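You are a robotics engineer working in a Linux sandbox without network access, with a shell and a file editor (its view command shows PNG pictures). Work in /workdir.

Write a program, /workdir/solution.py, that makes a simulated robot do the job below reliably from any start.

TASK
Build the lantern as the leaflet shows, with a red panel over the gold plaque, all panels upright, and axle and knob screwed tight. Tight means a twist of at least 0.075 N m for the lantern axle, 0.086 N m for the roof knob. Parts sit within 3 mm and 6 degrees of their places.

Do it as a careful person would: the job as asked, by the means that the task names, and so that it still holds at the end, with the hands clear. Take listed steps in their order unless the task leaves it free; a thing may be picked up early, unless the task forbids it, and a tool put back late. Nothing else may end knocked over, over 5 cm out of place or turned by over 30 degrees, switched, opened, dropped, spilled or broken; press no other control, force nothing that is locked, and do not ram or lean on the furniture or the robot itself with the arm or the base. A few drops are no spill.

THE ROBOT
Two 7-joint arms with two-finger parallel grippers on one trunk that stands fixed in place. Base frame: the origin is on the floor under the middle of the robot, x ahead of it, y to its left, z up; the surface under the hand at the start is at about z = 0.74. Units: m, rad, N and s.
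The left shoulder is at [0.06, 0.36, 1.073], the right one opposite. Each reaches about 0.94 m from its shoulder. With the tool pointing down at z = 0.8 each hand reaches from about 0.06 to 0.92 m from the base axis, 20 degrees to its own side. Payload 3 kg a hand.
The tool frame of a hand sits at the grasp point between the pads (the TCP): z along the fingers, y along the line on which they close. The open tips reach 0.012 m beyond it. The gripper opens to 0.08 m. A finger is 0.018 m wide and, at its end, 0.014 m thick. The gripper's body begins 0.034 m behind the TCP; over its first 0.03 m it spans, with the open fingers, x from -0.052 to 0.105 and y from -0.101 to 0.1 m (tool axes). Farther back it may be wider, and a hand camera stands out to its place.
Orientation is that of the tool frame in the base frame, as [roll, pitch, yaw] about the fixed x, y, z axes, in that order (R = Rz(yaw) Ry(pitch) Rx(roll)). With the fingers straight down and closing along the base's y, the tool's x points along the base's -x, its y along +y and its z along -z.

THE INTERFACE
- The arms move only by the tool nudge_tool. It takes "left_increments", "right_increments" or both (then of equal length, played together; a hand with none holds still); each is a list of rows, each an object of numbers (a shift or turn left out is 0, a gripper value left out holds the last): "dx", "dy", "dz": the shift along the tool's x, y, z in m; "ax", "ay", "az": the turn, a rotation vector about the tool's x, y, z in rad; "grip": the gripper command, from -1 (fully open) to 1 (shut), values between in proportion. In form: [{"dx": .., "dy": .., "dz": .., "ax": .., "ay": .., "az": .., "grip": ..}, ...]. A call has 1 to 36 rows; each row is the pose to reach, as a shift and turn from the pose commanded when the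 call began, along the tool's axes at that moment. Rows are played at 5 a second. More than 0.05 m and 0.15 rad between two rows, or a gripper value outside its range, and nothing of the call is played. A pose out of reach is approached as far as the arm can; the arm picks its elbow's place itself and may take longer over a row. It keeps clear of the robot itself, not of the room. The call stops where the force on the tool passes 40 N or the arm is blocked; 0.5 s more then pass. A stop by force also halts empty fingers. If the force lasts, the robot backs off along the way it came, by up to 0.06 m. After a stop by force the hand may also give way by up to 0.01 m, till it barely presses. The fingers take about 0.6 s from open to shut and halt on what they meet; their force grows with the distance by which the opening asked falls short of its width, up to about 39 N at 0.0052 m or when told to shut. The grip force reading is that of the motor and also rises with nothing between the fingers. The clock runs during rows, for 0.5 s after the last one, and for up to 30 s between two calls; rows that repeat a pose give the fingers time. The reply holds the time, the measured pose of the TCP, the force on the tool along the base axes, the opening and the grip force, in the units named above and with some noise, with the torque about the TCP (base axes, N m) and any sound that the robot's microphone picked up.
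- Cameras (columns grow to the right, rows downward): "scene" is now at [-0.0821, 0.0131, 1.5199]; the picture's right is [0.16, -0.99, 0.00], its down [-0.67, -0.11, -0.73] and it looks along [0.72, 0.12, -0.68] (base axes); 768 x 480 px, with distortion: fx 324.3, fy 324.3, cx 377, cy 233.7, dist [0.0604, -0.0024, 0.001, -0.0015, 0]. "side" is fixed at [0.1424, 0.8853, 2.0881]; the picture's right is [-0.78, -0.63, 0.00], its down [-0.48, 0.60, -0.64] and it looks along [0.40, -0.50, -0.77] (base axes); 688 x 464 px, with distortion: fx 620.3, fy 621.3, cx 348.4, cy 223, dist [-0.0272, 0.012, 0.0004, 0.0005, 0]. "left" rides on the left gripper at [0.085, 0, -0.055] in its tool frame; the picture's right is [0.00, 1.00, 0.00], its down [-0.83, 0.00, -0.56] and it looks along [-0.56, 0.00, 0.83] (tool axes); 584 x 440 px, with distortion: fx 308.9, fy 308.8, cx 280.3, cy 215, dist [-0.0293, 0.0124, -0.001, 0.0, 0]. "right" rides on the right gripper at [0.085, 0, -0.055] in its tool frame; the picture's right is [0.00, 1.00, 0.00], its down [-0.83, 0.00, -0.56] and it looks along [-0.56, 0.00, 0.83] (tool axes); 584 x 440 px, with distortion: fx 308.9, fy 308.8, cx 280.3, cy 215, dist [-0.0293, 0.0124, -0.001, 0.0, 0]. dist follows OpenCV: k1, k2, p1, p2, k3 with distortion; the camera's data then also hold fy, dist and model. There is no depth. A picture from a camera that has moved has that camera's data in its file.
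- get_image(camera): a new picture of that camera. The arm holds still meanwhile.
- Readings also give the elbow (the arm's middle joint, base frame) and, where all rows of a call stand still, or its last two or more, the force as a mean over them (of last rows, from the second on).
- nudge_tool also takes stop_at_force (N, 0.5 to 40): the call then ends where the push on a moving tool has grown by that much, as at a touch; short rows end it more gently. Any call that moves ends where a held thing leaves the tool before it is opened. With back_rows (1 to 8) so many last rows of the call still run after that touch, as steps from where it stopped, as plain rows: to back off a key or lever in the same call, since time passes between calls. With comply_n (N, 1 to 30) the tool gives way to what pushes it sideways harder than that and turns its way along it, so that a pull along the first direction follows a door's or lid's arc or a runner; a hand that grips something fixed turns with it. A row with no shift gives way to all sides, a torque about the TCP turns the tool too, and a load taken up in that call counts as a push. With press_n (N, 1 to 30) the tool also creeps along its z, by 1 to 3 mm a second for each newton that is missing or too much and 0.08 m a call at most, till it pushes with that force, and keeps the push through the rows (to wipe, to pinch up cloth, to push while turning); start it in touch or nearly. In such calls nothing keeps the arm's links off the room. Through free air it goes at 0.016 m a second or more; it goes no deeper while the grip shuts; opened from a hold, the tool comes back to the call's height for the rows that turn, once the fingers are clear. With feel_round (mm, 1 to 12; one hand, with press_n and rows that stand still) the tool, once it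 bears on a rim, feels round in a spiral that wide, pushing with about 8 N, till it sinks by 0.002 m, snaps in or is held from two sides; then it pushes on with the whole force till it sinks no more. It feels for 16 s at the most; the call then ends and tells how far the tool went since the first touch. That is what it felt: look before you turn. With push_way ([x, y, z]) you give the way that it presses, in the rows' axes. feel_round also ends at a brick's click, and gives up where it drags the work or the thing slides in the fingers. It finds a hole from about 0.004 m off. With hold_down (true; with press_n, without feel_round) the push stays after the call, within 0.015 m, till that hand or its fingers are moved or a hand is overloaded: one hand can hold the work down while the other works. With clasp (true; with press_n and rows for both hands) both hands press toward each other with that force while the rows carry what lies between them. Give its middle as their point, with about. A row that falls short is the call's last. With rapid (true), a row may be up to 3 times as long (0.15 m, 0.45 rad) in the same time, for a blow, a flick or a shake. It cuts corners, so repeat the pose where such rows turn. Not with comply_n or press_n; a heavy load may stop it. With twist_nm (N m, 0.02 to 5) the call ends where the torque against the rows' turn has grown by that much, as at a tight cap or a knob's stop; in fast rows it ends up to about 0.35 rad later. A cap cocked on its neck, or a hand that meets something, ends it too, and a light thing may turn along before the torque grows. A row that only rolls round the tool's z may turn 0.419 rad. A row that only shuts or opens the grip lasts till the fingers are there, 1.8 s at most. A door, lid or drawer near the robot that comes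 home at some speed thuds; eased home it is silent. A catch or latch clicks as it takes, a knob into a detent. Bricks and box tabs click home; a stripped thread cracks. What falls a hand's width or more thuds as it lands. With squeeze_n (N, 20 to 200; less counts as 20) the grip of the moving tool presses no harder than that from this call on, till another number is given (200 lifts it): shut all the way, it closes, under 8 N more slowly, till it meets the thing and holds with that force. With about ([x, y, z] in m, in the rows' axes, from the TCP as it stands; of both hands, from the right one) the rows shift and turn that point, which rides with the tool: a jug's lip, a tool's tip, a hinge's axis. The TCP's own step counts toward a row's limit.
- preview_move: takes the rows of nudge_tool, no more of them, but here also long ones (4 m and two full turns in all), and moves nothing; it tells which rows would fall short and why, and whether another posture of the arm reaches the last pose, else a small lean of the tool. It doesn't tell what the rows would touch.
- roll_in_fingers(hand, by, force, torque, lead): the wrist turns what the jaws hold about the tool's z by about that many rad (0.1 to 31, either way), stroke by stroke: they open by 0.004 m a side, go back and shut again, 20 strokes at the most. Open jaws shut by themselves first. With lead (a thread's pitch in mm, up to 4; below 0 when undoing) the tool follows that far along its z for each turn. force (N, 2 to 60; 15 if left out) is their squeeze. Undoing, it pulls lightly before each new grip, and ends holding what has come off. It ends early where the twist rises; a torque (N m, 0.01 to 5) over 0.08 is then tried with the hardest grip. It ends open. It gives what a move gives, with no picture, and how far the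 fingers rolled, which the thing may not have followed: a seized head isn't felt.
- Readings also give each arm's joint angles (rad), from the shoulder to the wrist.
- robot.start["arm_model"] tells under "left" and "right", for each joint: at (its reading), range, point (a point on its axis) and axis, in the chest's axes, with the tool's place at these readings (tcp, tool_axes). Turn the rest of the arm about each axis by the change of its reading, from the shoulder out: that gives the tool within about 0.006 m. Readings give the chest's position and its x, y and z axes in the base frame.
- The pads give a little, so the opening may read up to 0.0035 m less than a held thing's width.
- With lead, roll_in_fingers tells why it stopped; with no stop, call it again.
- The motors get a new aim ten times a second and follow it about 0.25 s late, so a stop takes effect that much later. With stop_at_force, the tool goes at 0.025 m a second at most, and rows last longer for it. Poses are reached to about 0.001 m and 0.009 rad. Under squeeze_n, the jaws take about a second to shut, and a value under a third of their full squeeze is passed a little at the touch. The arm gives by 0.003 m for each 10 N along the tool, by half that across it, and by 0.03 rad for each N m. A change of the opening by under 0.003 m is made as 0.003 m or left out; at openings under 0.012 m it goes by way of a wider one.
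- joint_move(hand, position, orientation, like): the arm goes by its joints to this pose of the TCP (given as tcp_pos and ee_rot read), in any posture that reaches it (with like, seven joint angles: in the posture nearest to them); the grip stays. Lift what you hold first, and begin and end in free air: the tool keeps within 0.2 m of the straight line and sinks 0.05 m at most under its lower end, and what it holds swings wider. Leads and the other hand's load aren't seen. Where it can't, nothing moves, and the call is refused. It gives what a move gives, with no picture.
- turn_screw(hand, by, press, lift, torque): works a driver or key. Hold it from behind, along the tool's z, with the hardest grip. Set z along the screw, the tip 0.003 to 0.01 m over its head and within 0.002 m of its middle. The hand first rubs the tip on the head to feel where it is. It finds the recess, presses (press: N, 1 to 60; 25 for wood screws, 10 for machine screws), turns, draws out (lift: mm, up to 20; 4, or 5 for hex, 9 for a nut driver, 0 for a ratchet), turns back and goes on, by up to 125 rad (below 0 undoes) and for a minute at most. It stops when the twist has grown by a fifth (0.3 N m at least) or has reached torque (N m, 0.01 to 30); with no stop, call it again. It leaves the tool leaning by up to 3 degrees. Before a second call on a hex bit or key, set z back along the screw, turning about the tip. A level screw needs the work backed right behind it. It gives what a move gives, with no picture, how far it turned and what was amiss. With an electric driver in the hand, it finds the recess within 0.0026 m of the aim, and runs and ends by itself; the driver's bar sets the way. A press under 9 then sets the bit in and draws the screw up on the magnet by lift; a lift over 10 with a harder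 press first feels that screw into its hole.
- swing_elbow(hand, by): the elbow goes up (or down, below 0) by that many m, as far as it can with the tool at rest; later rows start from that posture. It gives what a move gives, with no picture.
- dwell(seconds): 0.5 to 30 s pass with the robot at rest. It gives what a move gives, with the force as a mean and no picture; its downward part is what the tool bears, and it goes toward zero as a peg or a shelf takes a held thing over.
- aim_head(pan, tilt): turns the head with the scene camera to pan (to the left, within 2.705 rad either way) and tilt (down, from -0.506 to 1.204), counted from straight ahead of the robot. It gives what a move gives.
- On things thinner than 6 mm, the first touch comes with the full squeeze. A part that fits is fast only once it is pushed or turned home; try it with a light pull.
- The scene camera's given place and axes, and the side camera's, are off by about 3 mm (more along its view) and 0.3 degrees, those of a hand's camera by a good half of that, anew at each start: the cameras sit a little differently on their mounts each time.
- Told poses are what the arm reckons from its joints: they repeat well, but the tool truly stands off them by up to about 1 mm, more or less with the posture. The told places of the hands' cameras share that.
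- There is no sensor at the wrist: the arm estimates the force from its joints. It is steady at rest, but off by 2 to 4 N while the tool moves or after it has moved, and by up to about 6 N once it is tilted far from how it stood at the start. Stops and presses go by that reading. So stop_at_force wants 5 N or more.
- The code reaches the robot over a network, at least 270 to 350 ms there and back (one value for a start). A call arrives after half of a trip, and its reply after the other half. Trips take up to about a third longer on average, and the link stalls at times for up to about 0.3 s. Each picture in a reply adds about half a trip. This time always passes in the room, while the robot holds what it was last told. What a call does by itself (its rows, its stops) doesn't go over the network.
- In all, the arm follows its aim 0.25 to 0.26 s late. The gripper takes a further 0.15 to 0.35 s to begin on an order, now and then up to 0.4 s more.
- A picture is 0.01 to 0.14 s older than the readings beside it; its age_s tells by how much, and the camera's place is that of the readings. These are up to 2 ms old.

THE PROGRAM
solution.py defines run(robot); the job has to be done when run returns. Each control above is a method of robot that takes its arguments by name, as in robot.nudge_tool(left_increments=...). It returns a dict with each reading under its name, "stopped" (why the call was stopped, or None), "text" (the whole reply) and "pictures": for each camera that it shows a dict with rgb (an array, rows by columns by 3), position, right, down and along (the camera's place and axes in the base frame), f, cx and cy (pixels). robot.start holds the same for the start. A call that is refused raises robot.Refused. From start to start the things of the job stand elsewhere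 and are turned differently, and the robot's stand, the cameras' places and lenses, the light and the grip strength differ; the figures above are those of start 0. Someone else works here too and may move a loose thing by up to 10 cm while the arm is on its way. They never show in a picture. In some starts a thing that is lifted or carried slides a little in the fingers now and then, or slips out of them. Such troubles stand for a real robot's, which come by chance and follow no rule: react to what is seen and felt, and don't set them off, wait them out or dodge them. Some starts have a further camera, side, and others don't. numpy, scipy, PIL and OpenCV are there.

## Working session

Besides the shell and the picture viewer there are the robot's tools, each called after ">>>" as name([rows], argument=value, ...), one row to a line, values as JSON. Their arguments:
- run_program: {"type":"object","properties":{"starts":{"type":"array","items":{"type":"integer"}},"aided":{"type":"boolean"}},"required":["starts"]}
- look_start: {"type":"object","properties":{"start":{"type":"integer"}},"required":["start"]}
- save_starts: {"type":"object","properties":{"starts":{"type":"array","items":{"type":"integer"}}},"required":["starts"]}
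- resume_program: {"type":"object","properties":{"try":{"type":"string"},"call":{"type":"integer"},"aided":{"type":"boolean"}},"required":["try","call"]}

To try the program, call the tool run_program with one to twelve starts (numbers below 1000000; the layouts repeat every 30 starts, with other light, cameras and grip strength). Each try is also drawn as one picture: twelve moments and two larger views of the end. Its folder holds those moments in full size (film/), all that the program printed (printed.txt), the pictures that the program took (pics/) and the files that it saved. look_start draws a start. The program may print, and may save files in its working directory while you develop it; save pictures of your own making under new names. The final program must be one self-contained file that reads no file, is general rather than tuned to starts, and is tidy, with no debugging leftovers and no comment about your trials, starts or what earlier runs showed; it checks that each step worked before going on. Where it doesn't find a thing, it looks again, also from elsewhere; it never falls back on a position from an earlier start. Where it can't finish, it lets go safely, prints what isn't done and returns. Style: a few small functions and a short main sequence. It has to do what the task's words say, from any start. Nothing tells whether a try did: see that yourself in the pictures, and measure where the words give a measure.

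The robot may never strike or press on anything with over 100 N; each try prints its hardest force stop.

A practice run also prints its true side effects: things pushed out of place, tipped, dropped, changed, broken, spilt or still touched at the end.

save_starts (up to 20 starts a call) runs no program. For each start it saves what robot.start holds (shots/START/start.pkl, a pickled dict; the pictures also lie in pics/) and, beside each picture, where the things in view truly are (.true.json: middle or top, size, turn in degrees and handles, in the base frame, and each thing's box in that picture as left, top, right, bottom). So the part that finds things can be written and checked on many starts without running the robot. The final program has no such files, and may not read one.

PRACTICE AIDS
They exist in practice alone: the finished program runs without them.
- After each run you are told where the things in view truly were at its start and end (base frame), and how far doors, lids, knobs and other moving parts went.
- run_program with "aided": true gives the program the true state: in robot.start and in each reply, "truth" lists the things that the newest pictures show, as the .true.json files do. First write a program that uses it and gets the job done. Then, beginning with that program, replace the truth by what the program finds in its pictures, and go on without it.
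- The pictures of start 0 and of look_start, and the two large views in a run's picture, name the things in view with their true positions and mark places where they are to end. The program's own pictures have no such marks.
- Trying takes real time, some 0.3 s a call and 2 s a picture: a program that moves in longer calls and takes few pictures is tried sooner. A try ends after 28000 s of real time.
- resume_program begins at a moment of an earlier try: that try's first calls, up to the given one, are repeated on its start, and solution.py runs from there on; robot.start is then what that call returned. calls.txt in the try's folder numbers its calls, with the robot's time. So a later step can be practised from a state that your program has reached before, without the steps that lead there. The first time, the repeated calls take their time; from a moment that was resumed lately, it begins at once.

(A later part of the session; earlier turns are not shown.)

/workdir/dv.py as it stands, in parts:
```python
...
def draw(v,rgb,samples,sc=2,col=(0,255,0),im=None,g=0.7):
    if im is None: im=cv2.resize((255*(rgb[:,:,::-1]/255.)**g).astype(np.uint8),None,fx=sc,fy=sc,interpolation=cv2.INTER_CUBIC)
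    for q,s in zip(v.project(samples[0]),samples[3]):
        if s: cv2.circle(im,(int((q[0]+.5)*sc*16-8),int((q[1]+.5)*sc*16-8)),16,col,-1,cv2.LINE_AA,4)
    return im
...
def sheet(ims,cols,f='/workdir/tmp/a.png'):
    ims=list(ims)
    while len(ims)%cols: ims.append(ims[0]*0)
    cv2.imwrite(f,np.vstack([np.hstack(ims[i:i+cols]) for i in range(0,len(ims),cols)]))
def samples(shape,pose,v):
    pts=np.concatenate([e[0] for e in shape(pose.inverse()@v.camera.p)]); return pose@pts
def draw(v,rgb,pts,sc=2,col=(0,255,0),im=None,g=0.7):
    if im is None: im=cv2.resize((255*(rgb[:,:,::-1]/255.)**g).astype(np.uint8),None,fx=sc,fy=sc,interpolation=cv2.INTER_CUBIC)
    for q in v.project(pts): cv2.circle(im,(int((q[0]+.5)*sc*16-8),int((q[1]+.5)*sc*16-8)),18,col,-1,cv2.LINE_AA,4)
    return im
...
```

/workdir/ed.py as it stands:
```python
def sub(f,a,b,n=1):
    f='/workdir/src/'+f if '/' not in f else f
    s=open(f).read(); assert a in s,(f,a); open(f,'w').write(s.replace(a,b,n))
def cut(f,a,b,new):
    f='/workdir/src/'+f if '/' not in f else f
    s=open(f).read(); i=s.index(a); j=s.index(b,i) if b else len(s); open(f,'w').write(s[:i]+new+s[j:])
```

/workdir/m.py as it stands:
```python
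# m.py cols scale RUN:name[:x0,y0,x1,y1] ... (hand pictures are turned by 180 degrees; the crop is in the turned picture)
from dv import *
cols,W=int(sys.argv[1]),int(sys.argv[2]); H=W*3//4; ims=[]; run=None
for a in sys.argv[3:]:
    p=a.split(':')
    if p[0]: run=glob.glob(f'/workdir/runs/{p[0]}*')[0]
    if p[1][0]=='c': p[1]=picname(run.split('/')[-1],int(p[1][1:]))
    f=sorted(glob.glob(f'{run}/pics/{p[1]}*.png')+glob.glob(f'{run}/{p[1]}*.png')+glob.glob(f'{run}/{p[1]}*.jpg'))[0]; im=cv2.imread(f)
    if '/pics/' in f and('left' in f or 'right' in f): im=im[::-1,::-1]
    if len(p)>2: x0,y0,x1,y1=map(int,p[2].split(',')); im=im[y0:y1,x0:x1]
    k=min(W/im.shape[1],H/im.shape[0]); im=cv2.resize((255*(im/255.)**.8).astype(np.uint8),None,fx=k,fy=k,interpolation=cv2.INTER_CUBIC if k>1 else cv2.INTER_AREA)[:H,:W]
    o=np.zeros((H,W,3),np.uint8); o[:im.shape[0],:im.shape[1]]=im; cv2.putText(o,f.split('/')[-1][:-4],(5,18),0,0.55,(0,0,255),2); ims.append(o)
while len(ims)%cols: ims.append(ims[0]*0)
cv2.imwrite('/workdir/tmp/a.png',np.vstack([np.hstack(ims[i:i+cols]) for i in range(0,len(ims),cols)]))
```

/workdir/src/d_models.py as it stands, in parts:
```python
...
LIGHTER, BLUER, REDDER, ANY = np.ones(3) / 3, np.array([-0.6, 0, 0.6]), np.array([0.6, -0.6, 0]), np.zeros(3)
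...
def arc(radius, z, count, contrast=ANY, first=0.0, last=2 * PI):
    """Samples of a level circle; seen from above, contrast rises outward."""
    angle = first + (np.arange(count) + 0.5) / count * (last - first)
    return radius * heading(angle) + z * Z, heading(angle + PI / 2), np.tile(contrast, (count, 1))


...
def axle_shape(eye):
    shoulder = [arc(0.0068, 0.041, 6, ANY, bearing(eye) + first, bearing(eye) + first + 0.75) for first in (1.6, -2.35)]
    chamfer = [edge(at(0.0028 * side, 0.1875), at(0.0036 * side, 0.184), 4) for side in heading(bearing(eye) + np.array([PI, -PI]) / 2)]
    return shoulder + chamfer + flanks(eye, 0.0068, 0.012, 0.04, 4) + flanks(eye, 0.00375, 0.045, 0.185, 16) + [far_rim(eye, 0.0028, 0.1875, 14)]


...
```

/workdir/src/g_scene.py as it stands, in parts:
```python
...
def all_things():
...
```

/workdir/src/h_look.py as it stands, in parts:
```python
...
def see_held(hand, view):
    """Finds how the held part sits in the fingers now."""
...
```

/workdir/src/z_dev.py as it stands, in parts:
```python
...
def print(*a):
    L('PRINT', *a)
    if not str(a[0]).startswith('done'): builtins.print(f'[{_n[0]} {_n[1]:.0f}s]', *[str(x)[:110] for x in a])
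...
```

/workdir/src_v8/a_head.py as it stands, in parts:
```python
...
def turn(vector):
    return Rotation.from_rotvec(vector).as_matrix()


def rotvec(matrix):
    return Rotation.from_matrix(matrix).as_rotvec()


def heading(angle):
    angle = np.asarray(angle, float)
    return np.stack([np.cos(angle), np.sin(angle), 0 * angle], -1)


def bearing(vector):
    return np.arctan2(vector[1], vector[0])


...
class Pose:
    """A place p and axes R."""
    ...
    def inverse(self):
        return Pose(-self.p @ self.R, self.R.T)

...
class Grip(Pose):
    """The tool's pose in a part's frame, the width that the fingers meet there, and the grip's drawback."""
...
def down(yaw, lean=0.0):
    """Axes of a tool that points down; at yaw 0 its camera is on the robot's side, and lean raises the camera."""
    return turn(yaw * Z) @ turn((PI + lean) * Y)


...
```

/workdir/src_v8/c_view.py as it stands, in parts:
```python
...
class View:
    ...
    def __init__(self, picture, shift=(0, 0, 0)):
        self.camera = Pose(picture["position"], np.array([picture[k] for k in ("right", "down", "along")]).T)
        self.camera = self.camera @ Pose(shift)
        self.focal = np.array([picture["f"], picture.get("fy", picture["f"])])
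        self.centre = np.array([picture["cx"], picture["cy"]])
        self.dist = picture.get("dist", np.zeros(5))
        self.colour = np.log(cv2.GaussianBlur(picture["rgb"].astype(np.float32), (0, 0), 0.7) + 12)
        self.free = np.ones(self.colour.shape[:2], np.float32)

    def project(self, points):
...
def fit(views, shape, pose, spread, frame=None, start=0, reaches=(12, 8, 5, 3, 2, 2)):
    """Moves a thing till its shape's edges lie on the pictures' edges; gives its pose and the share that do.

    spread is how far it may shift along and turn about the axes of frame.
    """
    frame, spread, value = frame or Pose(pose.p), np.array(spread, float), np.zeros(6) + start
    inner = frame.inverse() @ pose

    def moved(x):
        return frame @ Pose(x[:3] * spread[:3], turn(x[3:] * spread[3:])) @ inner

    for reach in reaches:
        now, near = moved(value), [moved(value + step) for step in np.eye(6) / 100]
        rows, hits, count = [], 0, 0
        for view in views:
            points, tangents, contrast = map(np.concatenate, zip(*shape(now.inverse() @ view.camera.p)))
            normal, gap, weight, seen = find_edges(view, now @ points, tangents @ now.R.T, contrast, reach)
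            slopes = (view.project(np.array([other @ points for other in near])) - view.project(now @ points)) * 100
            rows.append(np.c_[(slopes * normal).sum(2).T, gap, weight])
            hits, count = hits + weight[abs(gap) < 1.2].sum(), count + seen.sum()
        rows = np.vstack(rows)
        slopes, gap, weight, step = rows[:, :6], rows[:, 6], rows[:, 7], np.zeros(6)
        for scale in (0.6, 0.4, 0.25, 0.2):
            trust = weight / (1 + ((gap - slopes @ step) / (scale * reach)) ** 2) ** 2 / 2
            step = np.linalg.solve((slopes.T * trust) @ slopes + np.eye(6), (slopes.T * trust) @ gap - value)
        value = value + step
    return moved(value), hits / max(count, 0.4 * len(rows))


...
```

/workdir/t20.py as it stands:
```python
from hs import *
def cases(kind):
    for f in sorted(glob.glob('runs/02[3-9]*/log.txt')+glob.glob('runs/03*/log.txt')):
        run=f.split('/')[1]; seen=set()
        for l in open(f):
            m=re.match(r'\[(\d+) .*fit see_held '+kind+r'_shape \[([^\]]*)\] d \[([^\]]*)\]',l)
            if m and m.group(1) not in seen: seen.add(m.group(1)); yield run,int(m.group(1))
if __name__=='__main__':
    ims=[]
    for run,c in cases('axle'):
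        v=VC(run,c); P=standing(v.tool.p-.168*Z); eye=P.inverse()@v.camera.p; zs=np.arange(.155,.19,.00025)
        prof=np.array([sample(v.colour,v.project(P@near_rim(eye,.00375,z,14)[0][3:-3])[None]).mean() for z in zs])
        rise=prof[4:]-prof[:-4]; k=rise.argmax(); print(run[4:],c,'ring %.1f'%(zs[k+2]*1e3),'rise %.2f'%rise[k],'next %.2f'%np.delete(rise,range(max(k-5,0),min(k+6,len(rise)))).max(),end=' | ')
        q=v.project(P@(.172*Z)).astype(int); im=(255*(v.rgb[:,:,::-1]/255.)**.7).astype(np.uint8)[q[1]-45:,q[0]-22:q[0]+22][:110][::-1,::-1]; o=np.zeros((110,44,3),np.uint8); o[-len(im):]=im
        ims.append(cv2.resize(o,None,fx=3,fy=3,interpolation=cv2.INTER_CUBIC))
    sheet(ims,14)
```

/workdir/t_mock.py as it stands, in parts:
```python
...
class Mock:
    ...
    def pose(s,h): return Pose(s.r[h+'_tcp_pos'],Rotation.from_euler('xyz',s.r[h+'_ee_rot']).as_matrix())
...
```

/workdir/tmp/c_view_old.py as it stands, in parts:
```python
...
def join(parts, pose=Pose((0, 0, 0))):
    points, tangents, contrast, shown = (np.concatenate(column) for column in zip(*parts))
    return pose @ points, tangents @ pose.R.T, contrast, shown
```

```bash
cd /workdir && W=190 ./l 031_start117 336 370 | grep -v 'fit see_held' | cut -c1-190; python m.py 5 384 031_start117:c339:170,60,420,330 :c345:170,60,420,330 :c347:170,60,420,330 :c357:170,60,420,330 :c359:170,60,420,330 :c367:170,60,420,330 :c369:170,60,420,330 :c381:170,60,420,330 :c395 :film/11
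```

```text
[336 870s] joint r 0 [.4207 -.5001 1.1997] F [1.1 .5 1.6] o .032 .0 q [-.4 -.5 0 2.3 0 1.4 -.4]
[337 871s] nudge r 4 [.4194 -.4998 1.1202] F [.3 .0 1.2] o .032 .0 q [-.4 -.5 0 2.5 0 1.2 -.4]
[338 876s] nudge l 20 [.5899 .0582 .9585] F [-.3 -1.4 -.3] o .0072 28.8 q [.5 .3 0 2 0 .9 0]
[339 876s] fit see_lantern base [.5898 .0576 .74] d [.4 .1 0] [0 0 3] share 1.00
[340 878s] nudge l 1 [.5882 .058 .9444] F [-1.0 .3 .4] o .0072 28.4 q [.5 .3 0 2 0 .8 0]
[341 880s] nudge l 6 {sf: 8} [.5888 .0576 .9366] F [-1.2 -.2 -1.0] o .0072 29.0 q [.5 .3 0 2 0 .8 0] TOUCH6
[342 882s] nudge l 4 {sf: 8} [.5886 .0578 .9365] F [-.8 -.1 -1.8] o .0072 29.1 q [.5 .3 0 2 0 .8 0] TOUCH3
[343 899s] nudge l 1 {press_n: 10 feel_round: 4} [.5895 .0578 .9355] F [-3.1 .5 7.8] o .0072 29.0 q [.5 .3 .1 2 0 .8 0] the left tool went since the first touch: [.0006 .0001 -.0013]
[344 900s] nudge l 2 [.5893 .0583 .9474] F [-.1 -.1 -1.6] o .0072 29.4 q [.5 .3 .1 2 0 .8 0]
[345 900s] fit see_lantern base [.5941 .0551 .7401] d [4.3 -2.5 .1] [0 0 26] share 1.00
[346 902s] nudge l 1 [.5917 .0549 .9524] F [1.1 -.6 -.9] o .0072 29.1 q [.5 .3 .1 2 0 .9 0]
[347 902s] fit see_lantern base [.5943 .0548 .7402] d [.1 -.3 .2] [0 0 2] share 1.00
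[348 904s] nudge l 1 [.5916 .0552 .9463] F [-.2 -1.1 -1.0] o .0072 28.8 q [.5 .3 .1 2 0 .8 0]
[349 905s] nudge l 1 [.5918 .0551 .9463] F [-.1 -.9 -1.0] o .0072 29.2 q [.5 .3 .1 2 0 .8 0]
[350 906s] nudge l 1 [.5918 .0541 .9462] F [-.6 .0 2.0] o .0072 28.7 q [.5 .3 .1 2 0 .8 0]
[351 908s] nudge l 6 {sf: 8} [.5925 .0539 .946] F [-1.7 -.9 -.4] o .0072 29.0 q [.5 .3 .1 2 0 .8 0] TOUCH3
[352 909s] nudge l 6 {sf: 8} [.5917 .0546 .9458] F [-.5 -1.3 .1] o .0072 29.0 q [.5 .3 .1 2 0 .8 0] TOUCH3
[353 922s] nudge l 1 {press_n: 10 feel_round: 4} [.5961 .0585 .9343] F [-.9 -.9 .4] o .0072 29.3 q [.5 .4 .1 2 0 .8 0] stopped in row 1 (left hand): it sank and bears again or is held from t
[354 924s] nudge l 3 {sf: 8} [.5962 .0585 .9343] F [-.8 -.4 -.5] o .0072 29.4 q [.5 .4 .1 2 0 .8 0] TOUCH3
[355 941s] nudge l 1 {press_n: 10 feel_round: 4} [.5978 .0588 .9345] F [-3.8 -2.4 5.4] o .0072 29.3 q [.4 .4 .1 2 0 .8 0] the left tool went since the first touch: [.0012 .0003 .0]
[356 943s] nudge l 2 [.5984 .06 .9492] F [-1.9 .0 -.7] o .0072 28.9 q [.4 .3 .1 1.9 0 .9 0]
[357 943s] fit see_lantern base [.6008 .0563 .7402] d [6.6 1.5 .2] [0 0 -14] share 1.00
[358 944s] nudge l 1 [.6009 .0559 .9579] F [-1.2 .6 -1.4] o .0072 28.6 q [.4 .3 .1 1.9 0 .9 0]
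[359 944s] fit see_lantern base [.6011 .0563 .7402] d [.3 0 .2] [0 0 1] share 1.00
[360 946s] nudge l 1 [.6016 .0564 .9619] F [-1.5 -.4 -1.0] o .0072 28.8 q [.4 .3 .1 1.9 0 .9 0]
[361 947s] nudge l 1 [.6014 .056 .9628] F [-1.8 -.7 -1.4] o .0072 29.5 q [.4 .3 .1 1.9 0 .9 0]
[362 948s] nudge l 1 [.6017 .0551 .9625] F [-1.7 -.5 -1.3] o .0072 28.9 q [.4 .3 .1 1.9 0 .9 0]
[363 951s] nudge l 9 {sf: 8} [.6018 .0551 .9451] F [-.1 .3 .5] o .0072 28.7 q [.4 .4 .1 1.9 0 .9 0] TOUCH9
[364 953s] nudge l 4 {sf: 8} [.6016 .055 .945] F [-.6 -1.2 -.6] o .0072 28.9 q [.4 .4 .1 1.9 0 .9 0] TOUCH3
[365 970s] nudge l 1 {press_n: 10 feel_round: 4} [.6028 .0545 .945] F [-1.3 .6 7.1] o .0072 28.7 q [.4 .4 .1 1.9 0 .9 0] the left tool went since the first touch: [.0004 -.0005 -.0001]
[366 971s] nudge l 2 [.6015 .0543 .9559] F [-1.5 -.2 -1.2] o .0072 29.1 q [.4 .3 .1 1.9 0 .9 0]
[367 971s] fit see_lantern base [.6011 .0565 .7402] d [-.1 .1 .2] [0 0 0] share 1.00
[368 973s] nudge l 2 [.6006 .06 1.0122] F [.6 .2 -1.3] o .0072 29.1 q [.4 .3 .1 1.9 0 1 0]
[369 973s] PRINT trouble: the axle isnt seen in the fingers
[369 973s] > recover
[370 977s] dwell r 0 {seconds: 2} [.4193 -.4997 1.1203] F [.7 .4 1.0] o .032 .0 q [-.4 -.5 0 2.5 0 1.2 -.4]
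```

View /workdir/tmp/a.png

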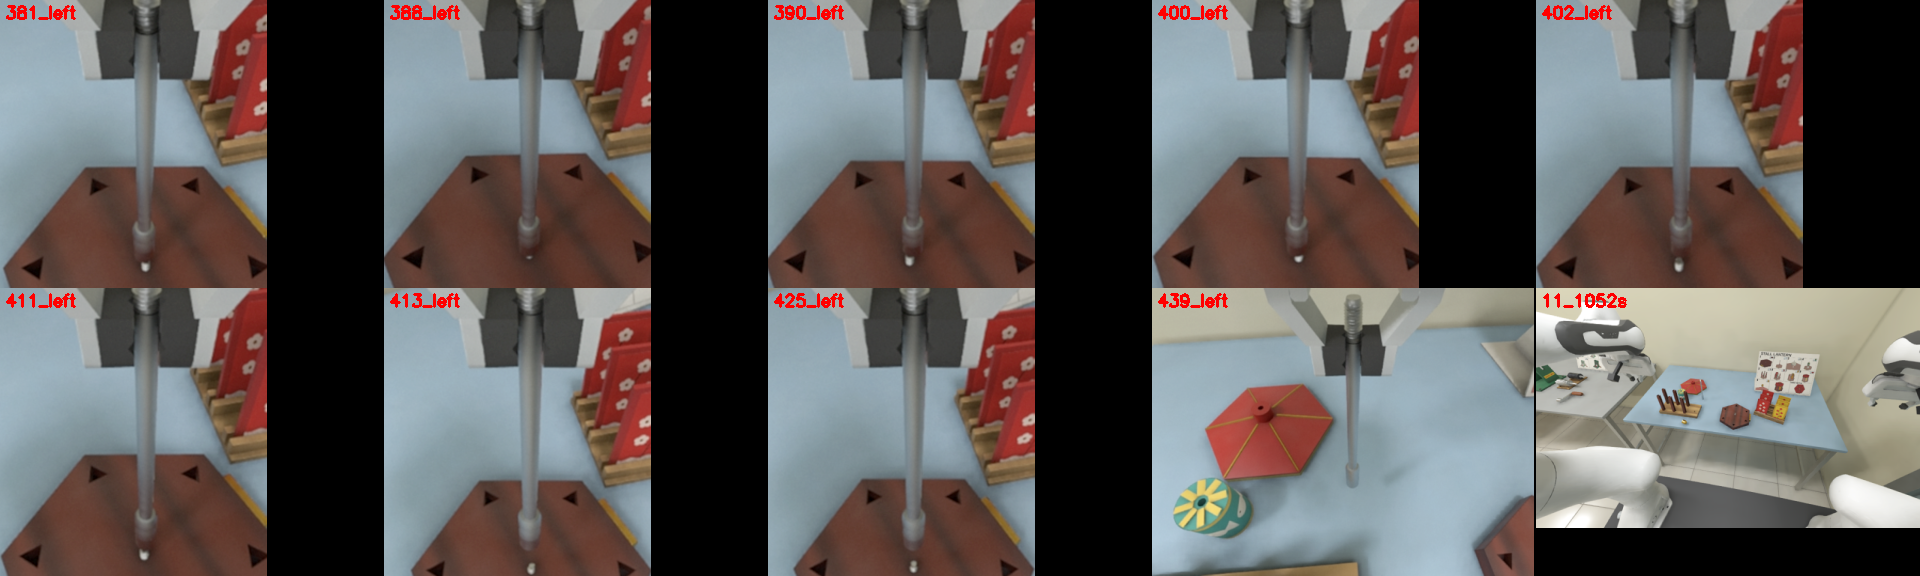

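```bash
cd /workdir && cat > t24.py <<'E'
from t20 import *
import itertools
class H: pass
def seq(x):
    run,cs,dz,pv=x; out=[]; h=H(); h.held=all_things()['axle']; h.hold=Pose((0,0,0),turn(pv*Y))@Grip((0,0,.168+dz),down(0),0).inverse()
    for c in cs:
        v=VC(run,c); h.pose=v.tool
        try: see_held(h,v); out.append('%.1f/%.1f'%(h.hold.p[0]*1e3,(h.hold.p[2]-.168)*1e3))
        except Trouble: out.append('X')
    return run[4:],dz,pv,out
if __name__=='__main__':
    from multiprocessing import Pool
    C={}
    for r,c in cases('axle'): C.setdefault((r,c>300 and '117' in r),[]).append(c)
    J=[(r,cs,dz,pv) for (r,_),cs in C.items() for dz,pv in ((0,0),(.005,0),(-.005,0),(0,.03),(0,-.03))]
    R=Pool(4).map(seq,J)
    for k in range(0,len(R),5): print(R[k][0],' | '.join(' '.join(r[3][:1]+r[3][1:][-2:]) for r in R[k:k+5]))
E
time python t24.py
```

```text
start36 0.1/-1.7 | 0.4/-1.9 | 0.4/-2.0 | 4.8/-1.6 | 0.1/-2.4
start48 0.5/-2.1 | 0.9/-2.3 | 0.7/-2.4 | 4.6/-1.9 | -0.1/-2.7
start49 0.0/-1.9 0.7/-1.9 | 2.7/-2.1 2.8/-2.0 | 1.1/-2.2 1.2/-2.2 | 4.1/-1.8 4.3/-1.7 | 2.1/-2.4 2.2/-2.3
start37 -0.4/-0.4 | -0.9/-0.1 | 0.4/-4.5 | -0.5/-0.1 | -3.1/-0.8
start51 0.1/0.0 | -1.3/3.7 | 1.0/-1.4 | 4.9/0.1 | 0.2/-0.6
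start55 0.0/-0.1 | -0.0/5.4 | 1.2/-3.8 | 5.1/-0.0 | -1.0/-0.6
start102 7.0/1.7 | 7.0/1.7 | 7.0/1.7 | 6.8/2.2 | 6.8/1.2
start76 0.1/0.5 | 0.1/0.5 | 0.2/0.2 | 4.9/0.6 | 0.1/0.1
start79 0.6/0.1 | 2.3/-2.0 | 1.1/0.0 | 4.8/0.3 | 0.4/-0.3
start90 0.7/-0.1 | 0.5/0.2 | 1.4/-0.3 | 4.4/0.1 | 0.9/-0.7
start106 1.3/-0.6 | 3.0/-0.9 | 2.2/-1.0 | 4.2/-0.4 | 2.9/-1.3
start109 0.0/0.7 1.6/0.6 | -0.1/1.0 1.6/0.8 | -0.0/0.7 1.5/0.5 | 0.0/1.1 1.6/0.9 | -0.4/0.4 1.5/0.2
start120 1.2/-1.0 | -0.2/4.8 | 1.1/-1.4 | 4.8/-0.8 | 1.6/-1.6
start132 -0.2/-0.3 | -0.3/-0.4 | -0.3/-0.6 | 4.7/-0.2 | -0.4/-0.9
start117 0.5/0.9 6.8/3.7 3.7/12.9 | 0.5/1.1 7.2/1.9 6.5/6.7 | 1.0/0.8 5.2/3.2 4.6/11.1 | 4.9/1.0 7.2/2.4 6.3/8.0 | 0.6/0.6 5.0/5.3 4.8/18.3
start117 -0.1/1.7 X X | -0.3/2.0 X X | -0.2/1.8 X X | 4.9/1.8 X X | -0.3/1.5 X X
start91 0.9/-0.0 5.8/-1.4 9.9/-2.9 | 1.6/-0.1 5.9/-1.4 10.0/-2.9 | 1.7/-0.1 5.9/-1.5 9.9/-3.0 | 3.6/0.2 5.9/-1.1 10.7/-3.1 | 0.8/-0.4 5.8/-1.7 9.8/-3.1
real	0m20.225s
user	0m37.410s
sys	0m0.474s
```

```bash
cd /workdir && cat > t25.py <<'E'
from t20 import *
class H: pass
h=H(); h.held=all_things()['axle']; h.hold=Grip((0,0,.168),down(0),0).inverse()
for c in (339,345,347,357,359,367,369):
    v=VC('031_start117',c); h.pose=v.tool
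    try: see_held(h,v)
    except Trouble as e: print(e)
    print(c,(h.hold.p*1e3).round(1),'scale error %.1e'%abs(h.hold.R@h.hold.R.T-np.eye(3)).max())
E
python t25.py; python - <<'E'
from ed import *
sub('c_view.py','''        self.camera = Pose(picture["position"], np.array([picture[k] for k in ("right", "down", "along")]).T)
        self.camera = self.camera @ Pose(shift)
''','''        axes = np.array([picture[k] for k in ("right", "down", "along")]).T
        self.camera = Pose(picture["position"], squared(axes)) @ Pose(shift)
''')
sub('c_view.py','''    frame, spread, value = frame or Pose(pose.p), np.array(spread, float), np.zeros(6) + start
    inner = frame.inverse() @ pose
''','''    frame = Pose(frame.p, squared(frame.R)) if frame else Pose(pose.p)
    inner, spread, value = frame.inverse() @ pose, np.array(spread, float), np.zeros(6) + start
''')
sub('a_head.py','''def heading(angle):''','''def squared(axes):
    """These axes, free of rounding errors."""
    return turn(rotvec(axes))


def heading(angle):''')
E
python t25.py; python t24.py
```

```text
339 [ -0.1   0.1 169.7] scale error 3.9e-04
345 [ -0.8  -0.5 168.5] scale error 5.6e-04
347 [ -1.3  -0.5 168.6] scale error 1.9e-03
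357 [ -1.7  -0.5 168.4] scale error 6.4e-03
359 [ -3.6  -0.6 171. ] scale error 3.3e-02
367 [ -3.   -0.9 176.3] scale error 1.0e-01
369 [-12.6  -1.2 197.4] scale error 3.4e-01
339 [ -0.    0.1 169.7] scale error 2.8e-16
345 [ -0.7  -0.5 168.4] scale error 1.8e-15
347 [ -1.2  -0.5 168.4] scale error 2.4e-15
357 [ -2.   -0.5 167.8] scale error 3.6e-15
359 [ -2.9  -0.6 167.8] scale error 5.1e-15
367 [  1.6  -0.9 167.5] scale error 7.8e-15
369 [  0.6  -1.  167.6] scale error 8.1e-15
start36 0.1/-1.7 | 0.4/-1.9 | 0.4/-2.0 | 4.8/-1.6 | 0.1/-2.4
start48 0.5/-2.2 | 1.0/-2.3 | 0.8/-2.5 | 4.6/-2.0 | -0.1/-2.7
start49 0.0/-1.9 0.7/-1.9 | 2.7/-2.2 2.7/-2.1 | 1.1/-2.2 1.2/-2.2 | 4.2/-1.8 4.3/-1.8 | 2.1/-2.5 2.2/-2.4
start37 -0.4/-0.3 | -0.9/-0.0 | 0.4/-4.4 | -0.5/-0.1 | -3.1/-0.7
start51 0.1/0.0 | -1.3/3.7 | 1.0/-1.4 | 5.0/0.1 | -0.2/-0.4
start55 0.0/-0.2 | -0.0/5.4 | 1.2/-3.8 | 5.0/-0.1 | -0.9/-0.7
start102 7.0/1.7 | 7.0/1.8 | 7.0/1.7 | 6.8/2.3 | 6.9/1.3
start76 0.1/0.5 | 0.1/0.5 | 0.2/0.2 | 4.9/0.6 | 0.1/0.1
start79 0.6/0.1 | 2.3/-2.0 | 1.1/-0.0 | 4.8/0.3 | 0.5/-0.4
start90 0.7/-0.1 | 0.5/0.3 | 1.4/-0.3 | 4.4/0.2 | 0.9/-0.7
start106 1.3/-0.6 | 3.0/-0.8 | 2.2/-1.0 | 4.2/-0.4 | 2.9/-1.2
start109 0.0/0.7 1.6/0.8 | -0.2/1.0 1.6/1.0 | -0.0/0.7 1.5/0.7 | -0.0/1.1 1.5/1.1 | -0.4/0.4 1.4/0.4
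start120 1.2/-1.1 | -0.2/4.8 | 1.1/-1.4 | 4.9/-0.8 | 1.6/-1.6
start132 -0.1/-0.3 | -0.3/-0.4 | -0.0/-0.6 | 4.8/-0.2 | -0.4/-0.9
start117 0.5/0.8 8.3/-0.7 8.7/-0.8 | 0.5/1.1 8.7/-0.6 8.9/-0.6 | 0.8/0.8 8.1/-0.8 8.6/-0.8 | 1.9/1.1 8.3/-0.5 8.7/-0.6 | 0.6/0.5 8.0/-1.0 8.5/-1.1
start117 -0.0/1.7 0.4/-0.4 0.9/-0.4 | -0.2/2.0 0.4/-0.2 1.0/-0.2 | -0.2/1.8 0.4/-0.3 0.9/-0.4 | 0.7/2.1 0.5/-0.0 1.0/-0.1 | -0.7/1.5 0.4/-0.6 0.9/-0.6
start91 0.9/-0.0 5.8/-1.3 9.9/-2.8 | 1.6/-0.0 5.8/-1.3 10.4/-2.8 | 1.6/-0.1 5.8/-1.4 9.8/-2.8 | 3.6/0.2 5.9/-0.9 9.9/-2.5 | 0.8/-0.4 5.7/-1.6 9.8/-3.0
```

```bash
cd /workdir && cat > t26.py <<'E'
from t20 import *
class H: pass
ims=[]; seen=set()
for run,c in cases('axle'):
    if run in seen and not('117' in run and c in(345,369)): continue
    seen.add(run); v=VC(run,c); h=H(); h.held=all_things()['axle']; h.hold=Grip((0,0,.168),down(0),0).inverse(); h.pose=v.tool; see_held(h,v); P=v.tool@h.hold
    q=v.project(P@(.025*Z)).astype(int); sc=5
    im=cv2.resize((255*(v.rgb[:,:,::-1]/255.)**.7).astype(np.uint8),None,fx=sc,fy=sc,interpolation=cv2.INTER_CUBIC); im2=draw(v,v.rgb,samples(axle_shape,P,v),sc,im=im.copy())
    for i in (im,im2): ims.append(i[(q[1]-32)*sc:(q[1]+32)*sc,(q[0]-16)*sc:(q[0]+16)*sc][::-1,::-1])
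sheet(ims,12)
E
python t26.py
```

```text
(no output)
```

View /workdir/tmp/a.png

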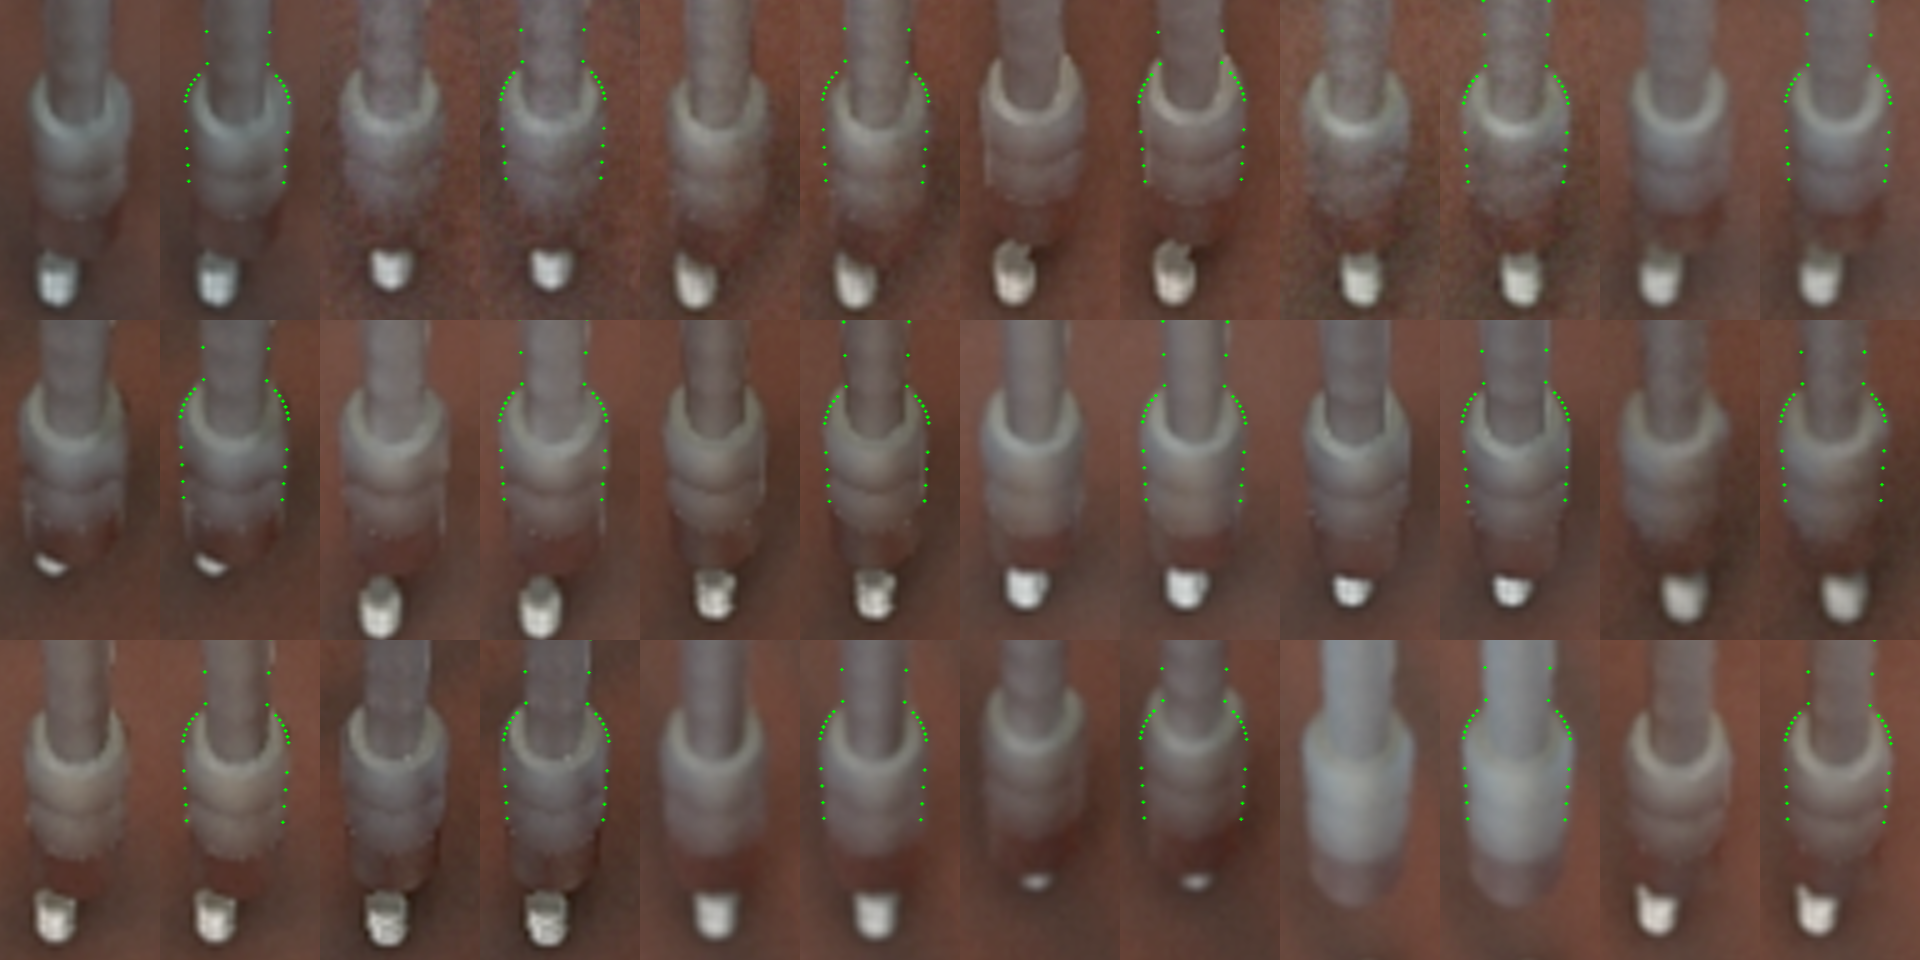

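```bash
cd /workdir && cat > t27.py <<'E'
from t20 import *
class H: pass
old=axle_shape
def seq(x):
    run,c,(z,n),dz,pv=x; h=H(); h.held=all_things()['axle']; h.hold=Pose((0,0,0),turn(pv*Y))@Grip((0,0,.168+dz),down(0),0).inverse()
    h.held.shape=(lambda e:old(e)+[arc(.00375,z,n,LIGHTER,bearing(e)-1,bearing(e)+1)]) if n else old
    v=VC(run,c); h.pose=v.tool; see_held(h,v); return h.hold.p[0]*1e3,(h.hold.p[2]-.168)*1e3
if __name__=='__main__':
    from multiprocessing import Pool
    C=list(cases('axle')); V_=[(.041,0),(.041,8),(.041,14),(.043,14),(.039,14)]; P=((0,0),(.004,0),(-.004,0),(0,.03),(0,-.03))
    R=np.array(Pool(4).map(seq,[(r,c,k,dz,pv) for r,c in C for k in V_ for dz,pv in P])).reshape(len(C),len(V_),len(P),2)
    for (r,c),a in zip(C,R): print(r[9:],c,*['| %.1f±%.1f z %.1f±%.1f'%(b[0,0],b[:,0].std(),b[0,1],b[:,1].std()) for b in a])
    print(R.std(2).mean(0).round(2))
E
time python t27.py
```

```text
36 61 | 0.1±1.8 z -1.7±0.3 | -1.1±0.1 z -1.6±0.2 | -1.1±0.9 z -1.6±2.3 | 0.1±0.3 z -1.7±0.4 | -2.2±0.1 z -1.5±0.3
48 47 | 0.5±1.7 z -2.2±0.2 | -0.4±2.3 z -2.0±0.2 | -1.2±0.1 z -2.0±0.3 | -0.1±0.1 z -2.1±0.4 | -2.2±0.2 z -1.9±0.3
49 53 | 0.0±1.5 z -1.9±0.2 | -0.3±1.9 z -1.9±0.2 | -0.3±1.5 z -1.9±0.2 | 0.8±0.1 z -2.0±0.3 | -1.4±0.1 z -1.8±0.2
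49 105 | 0.5±1.7 z -1.9±0.2 | -1.3±2.7 z -1.7±0.2 | -2.3±0.1 z -1.7±0.2 | -1.1±0.1 z -1.8±0.3 | -3.1±0.3 z -1.6±0.2
37 60 | -0.4±1.0 z -0.3±0.2 | -0.6±1.6 z -0.3±0.2 | -2.7±1.0 z -0.2±1.6 | -2.7±0.1 z -0.2±0.3 | -0.6±2.2 z -0.3±0.2
51 48 | 0.1±1.9 z 0.0±0.5 | -1.4±2.5 z 0.0±0.5 | -1.6±0.3 z 0.2±0.6 | -0.7±0.3 z 0.1±0.6 | -2.6±0.3 z 0.2±0.6
55 77 | 0.0±2.1 z -0.2±1.4 | -0.2±2.5 z -0.2±1.4 | -2.3±0.8 z -0.0±1.5 | -1.3±0.8 z -0.1±1.5 | -3.2±3.3 z 0.0±1.4
102 170 | 7.0±0.1 z 1.7±0.3 | 4.7±0.1 z 1.9±0.3 | 4.8±0.0 z 1.8±0.3 | 5.9±0.1 z 1.7±0.3 | 3.6±0.0 z 2.0±0.3
76 59 | 0.1±1.9 z 0.5±0.2 | -0.1±2.3 z 0.5±0.2 | -1.7±2.7 z 0.7±0.3 | -0.6±0.1 z 0.6±0.3 | -2.8±3.1 z 0.7±0.3
79 228 | 0.6±1.7 z 0.1±0.9 | -0.7±2.5 z -1.5±1.0 | -0.9±1.3 z -1.6±2.3 | -0.9±0.7 z 0.2±1.0 | -2.0±1.2 z 0.3±2.1
90 74 | 0.7±1.4 z -0.1±0.3 | -0.7±2.2 z 0.0±0.3 | -1.2±0.1 z 0.1±0.4 | -0.1±0.1 z 0.0±0.4 | -2.2±2.7 z 0.1±0.3
106 46 | 1.3±1.1 z -0.6±0.3 | 0.0±0.8 z -0.5±0.3 | 0.0±1.3 z -0.5±2.4 | 1.2±0.3 z -0.6±0.3 | -1.1±2.2 z -0.4±0.2
109 44 | 0.0±0.1 z 0.7±0.2 | -0.3±0.7 z 0.7±0.3 | -1.6±0.1 z 0.8±0.3 | -0.5±0.2 z 0.8±0.4 | -2.6±0.1 z 0.9±0.3
109 70 | 1.7±0.8 z 0.8±0.2 | 0.5±0.1 z 0.8±0.3 | 0.5±0.3 z 0.8±0.3 | 1.6±0.3 z 0.8±0.3 | -0.7±0.0 z 0.9±0.3
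120 46 | 1.2±1.7 z -1.1±2.4 | -0.5±1.5 z -0.9±0.2 | -0.5±0.8 z -0.9±2.4 | 0.7±1.3 z -1.0±2.4 | -1.6±0.0 z -0.8±0.3
132 45 | -0.1±2.0 z -0.3±0.3 | -0.3±2.4 z -0.3±0.3 | -2.2±0.1 z -0.1±0.3 | -1.1±0.2 z -0.2±0.3 | -1.5±1.3 z -0.2±0.4
117 147 | 0.5±0.5 z 0.8±0.2 | -0.9±0.2 z 0.9±0.3 | -1.3±0.1 z 1.0±0.3 | -0.1±0.1 z 0.9±0.3 | -2.0±0.2 z 1.0±0.3
117 149 | 0.7±1.8 z 0.8±0.2 | -1.2±2.5 z 1.0±0.3 | -1.5±2.6 z 1.0±0.3 | -0.3±0.1 z 0.9±0.3 | -2.3±3.1 z 1.0±0.2
117 156 | 4.6±0.6 z 0.2±0.2 | 2.9±0.1 z 0.2±0.3 | 2.9±0.1 z 0.2±0.3 | 3.9±0.1 z 0.1±0.3 | 1.8±0.1 z 0.3±0.3
117 163 | 8.6±0.6 z -0.7±0.2 | 6.5±0.1 z -0.6±0.2 | 6.5±0.1 z -0.7±0.2 | 7.6±0.1 z -0.8±0.2 | 5.3±0.1 z -0.6±0.3
117 165 | 8.1±0.5 z -0.6±0.2 | 8.4±0.7 z -0.7±0.2 | 6.6±0.1 z -0.6±0.2 | 7.8±0.2 z -0.6±0.2 | 5.5±0.1 z -0.5±0.3
117 339 | -0.0±0.4 z 1.7±0.3 | -0.1±2.3 z 1.7±0.2 | -2.1±0.1 z 1.8±0.3 | -1.0±0.1 z 1.7±0.4 | -3.1±3.3 z 1.8±0.3
117 345 | -0.2±2.6 z 0.3±0.2 | -5.8±1.0 z 0.7±0.3 | -5.8±0.0 z 0.7±0.3 | -4.5±0.1 z 0.6±0.3 | -6.9±2.4 z 0.6±0.3
117 347 | -0.7±1.9 z 0.3±0.2 | -5.8±1.4 z 0.5±0.2 | -5.8±0.0 z 0.5±0.3 | -4.5±0.1 z 0.6±0.3 | -6.8±0.0 z 0.5±0.2
117 357 | -0.6±2.5 z -0.3±1.3 | -5.2±3.5 z -0.2±1.3 | -5.3±0.0 z -0.2±0.2 | -4.0±1.0 z -0.1±1.7 | -0.5±4.0 z -0.4±0.1
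117 359 | -1.6±1.1 z -1.6±1.5 | -0.9±1.8 z -1.6±1.5 | -5.3±1.3 z -0.3±1.7 | -3.9±1.0 z -0.2±1.6 | -1.6±1.9 z -1.6±1.7
117 367 | 0.3±1.8 z -0.7±2.3 | -1.1±2.0 z -0.6±2.5 | -1.2±0.4 z -0.5±0.8 | -0.1±1.5 z -0.6±2.5 | -2.4±0.9 z -0.5±2.8
117 369 | 0.4±0.1 z -0.6±0.2 | 0.3±0.4 z -0.6±1.2 | -0.1±0.6 z -0.5±0.2 | 0.2±0.6 z -0.6±1.2 | 0.4±0.1 z -0.6±0.2
117 381 | 0.3±0.1 z -0.6±0.2 | 0.2±0.1 z -0.6±0.2 | 0.2±0.1 z -0.5±0.2 | 0.6±0.8 z -0.6±1.1 | 0.2±0.3 z -0.5±0.8
117 393 | 0.4±0.1 z -0.6±0.2 | 0.1±0.1 z -0.6±0.2 | 0.0±0.0 z -0.5±0.2 | 0.6±0.4 z -0.6±0.9 | -0.0±2.0 z -0.6±0.2
117 395 | 0.7±0.3 z -0.6±0.3 | 1.0±0.3 z -0.6±0.3 | 1.0±1.8 z -0.6±0.2 | 0.4±1.6 z -0.6±0.2 | 0.7±3.1 z -0.6±0.2
91 94 | 0.9±1.1 z -0.0±0.2 | -0.4±0.4 z 0.1±0.3 | -0.4±0.2 z 0.1±0.3 | 0.7±0.2 z -0.0±0.3 | -1.5±2.3 z 0.1±0.3
91 100 | 6.2±1.9 z -1.3±2.8 | 4.5±1.1 z -1.3±2.2 | 4.6±1.5 z -1.3±2.8 | 5.3±1.2 z -1.4±2.2 | 3.5±1.5 z -1.2±2.8
91 108 | 9.2±0.4 z -2.7±0.2 | 8.0±0.1 z -2.6±0.2 | 7.9±0.1 z -2.6±0.2 | 9.0±0.1 z -2.7±0.2 | 6.5±1.6 z -2.5±3.0
[[1.2  0.57]
 [1.29 0.53]
 [0.6  0.73]
 [0.43 0.7 ]
 [1.3  0.64]]
real	1m38.745s
user	3m13.249s
sys	0m2.658s
```

```bash
cd /workdir && python - <<'E'
from ed import *
sub('d_models.py','''    chamfer = [edge''','''    shoulder.append(arc(0.00375, 0.0433, 14, LIGHTER, bearing(eye) - 1, bearing(eye) + 1))
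    chamfer = [edge''')
E
grep -h -A3 -B3 "axle_shape" runs/029_start109/log.txt | cut -c1-150 | sed -n 1,70p | grep -v nudge
```

```text
[39 99s] pic left
[39 99s]   fit fit_standing axle_shape [0.7222 0.2476 0.7601] d [ 2.7 -0.5  0.1] [-1.  1.  0.] share 0.55
[39 99s]   fit fit_standing axle_shape [0.7223 0.2476 0.76  ] d [ 2.8 -0.5  0. ] [-0.  0. -0.] share 0.56
[41 103s] pic left
[41 103s]   fit fit_standing axle_shape [0.7218 0.2474 0.7597] d [-0.4 -0.1 -0.5] [ 0. -0.  0.] share 0.68
[41 103s]   fit fit_standing axle_shape [0.722  0.2473 0.7595] d [-0.1 -0.2 -0.7] [ 0. -0.  0.] share 0.69
[44 111s] pic left
[44 111s]   fit see_held axle_shape [0.6723 0.0049 0.7917] d [-0.7  0.7  2.3] [ 4.  6. -0.] share 0.68
[44 111s]   fit see_held axle_shape [0.6734 0.0041 0.7893] d [ 0.4 -0.1 -0.1] [ 0. -0. -0.] share 0.70
[44 111s]   fit see_lantern base_shape [0.6729 0.0026 0.7395] d [ 0.1 -1.2 -0.5] [ 0.  0. -4.] share 0.93
--
[70 242s] pic left
[70 242s]   fit see_held axle_shape [0.6757 0.0038 0.7894] d [-1.3  0.6 -0.9] [2. 5. 0.] share 0.69
[70 242s]   fit see_held axle_shape [0.6751 0.0042 0.7906] d [-1.8  0.9  0.4] [4. 8. 0.] share 0.74
[70 242s]   fit see_lantern base_shape [0.6753 0.0021 0.7396] d [-0.2 -1.5 -0.4] [ 0.  0. -5.] share 0.94
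--
[80 258s] pic left
[80 258s]   fit see_lantern base_shape [0.676  0.0015 0.7399] d [ 0.7 -0.6 -0.1] [ 0. -0.  3.] share 0.82
[80 258s]   fit fit_axle axle_shape [0.6761 0.0017 0.7648] d [0.1 0.2 2.8] [1. 2. 0.] share 0.68
[80 258s] > screw axle
[82 261s] pic left
[84 265s] pic left
[84 265s]   fit height_over_seat axle_shape [0.6762 0.0018 0.7646] d [0.1 0.3 2.6] [1. 1. 0.] share 0.73
[84 265s]   fit height_over_seat axle_shape [0.6761 0.0018 0.7646] d [ 0.1  0.2 -5.4] [ 0.  2. -0.] share 0.72
[84 265s]   fit height_over_seat axle_shape [0.6763 0.0016 0.7779] d [ 0.2  0.  -0.1] [-1.  1. -0.] share 0.47
[84 265s]   fit height_over_seat axle_shape [0.6764 0.0016 0.7878] d [0.4 0.1 0.8] [-0.  1. -0.] share 0.43
[84 265s]   fit height_over_seat axle_shape [0.6763 0.0017 0.7955] d [ 0.3  0.2 -0.5] [-0.  1. -0.] share 0.40
[87 337s] ['right_joint angles', 'right_elbow', 'chest position', 'chest axes', 'head pan, tilt', 'fingers rolled', 'strokes', 'pictures'] 16.005
--
[89 339s] pic left
[91 343s] pic left
[91 343s]   fit height_over_seat axle_shape [0.6761 0.0035 0.7624] d [0.1 1.9 0.4] [-1.  1.  0.] share 0.62
[91 343s]   fit height_over_seat axle_shape [0.676  0.003  0.7676] d [-0.   1.5 -2.4] [-1.  1.  0.] share 0.45
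[91 343s]   fit height_over_seat axle_shape [0.6761 0.0027 0.7807] d [0.1 1.2 2.7] [-1.  1. -0.] share 0.38
[91 343s]   fit height_over_seat axle_shape [0.6761 0.0027 0.7853] d [ 0.1  1.2 -1.7] [-1.  0. -0.] share 0.35
[91 343s]   fit height_over_seat axle_shape [0.6761 0.0026 0.7961] d [0.1 1.1 0.1] [-1.  0. -0.] share 0.25
[94 398s] ['right_joint angles', 'right_elbow', 'chest position', 'chest axes', 'head pan, tilt', 'fingers rolled', 'strokes', 'pictures'] 10.996
--
[96 400s] pic left
[98 404s] pic left
[98 404s]   fit height_over_seat axle_shape [0.679  0.0074 0.7618] d [ 2.9  5.9 -0.2] [-1.  2. -0.] share 0.58
[98 404s]   fit height_over_seat axle_shape [0.6788 0.0079 0.7705] d [2.8 6.3 0.5] [-3.  1.  0.] share 0.42
[98 404s]   fit height_over_seat axle_shape [0.6803 0.0003 0.7755] d [ 4.3 -1.3 -2.5] [0. 3. 0.] share 0.25
[98 404s]   fit height_over_seat axle_shape [0.6739 0.0053 0.7906] d [-2.2  3.7  3.6] [-2. -1. -0.] share 0.27
[98 404s]   fit height_over_seat axle_shape [0.6741 0.0051 0.7943] d [-2.   3.5 -1.7] [-0. -0. -0.] share 0.21
[98 404s] PRINT done: axle
```

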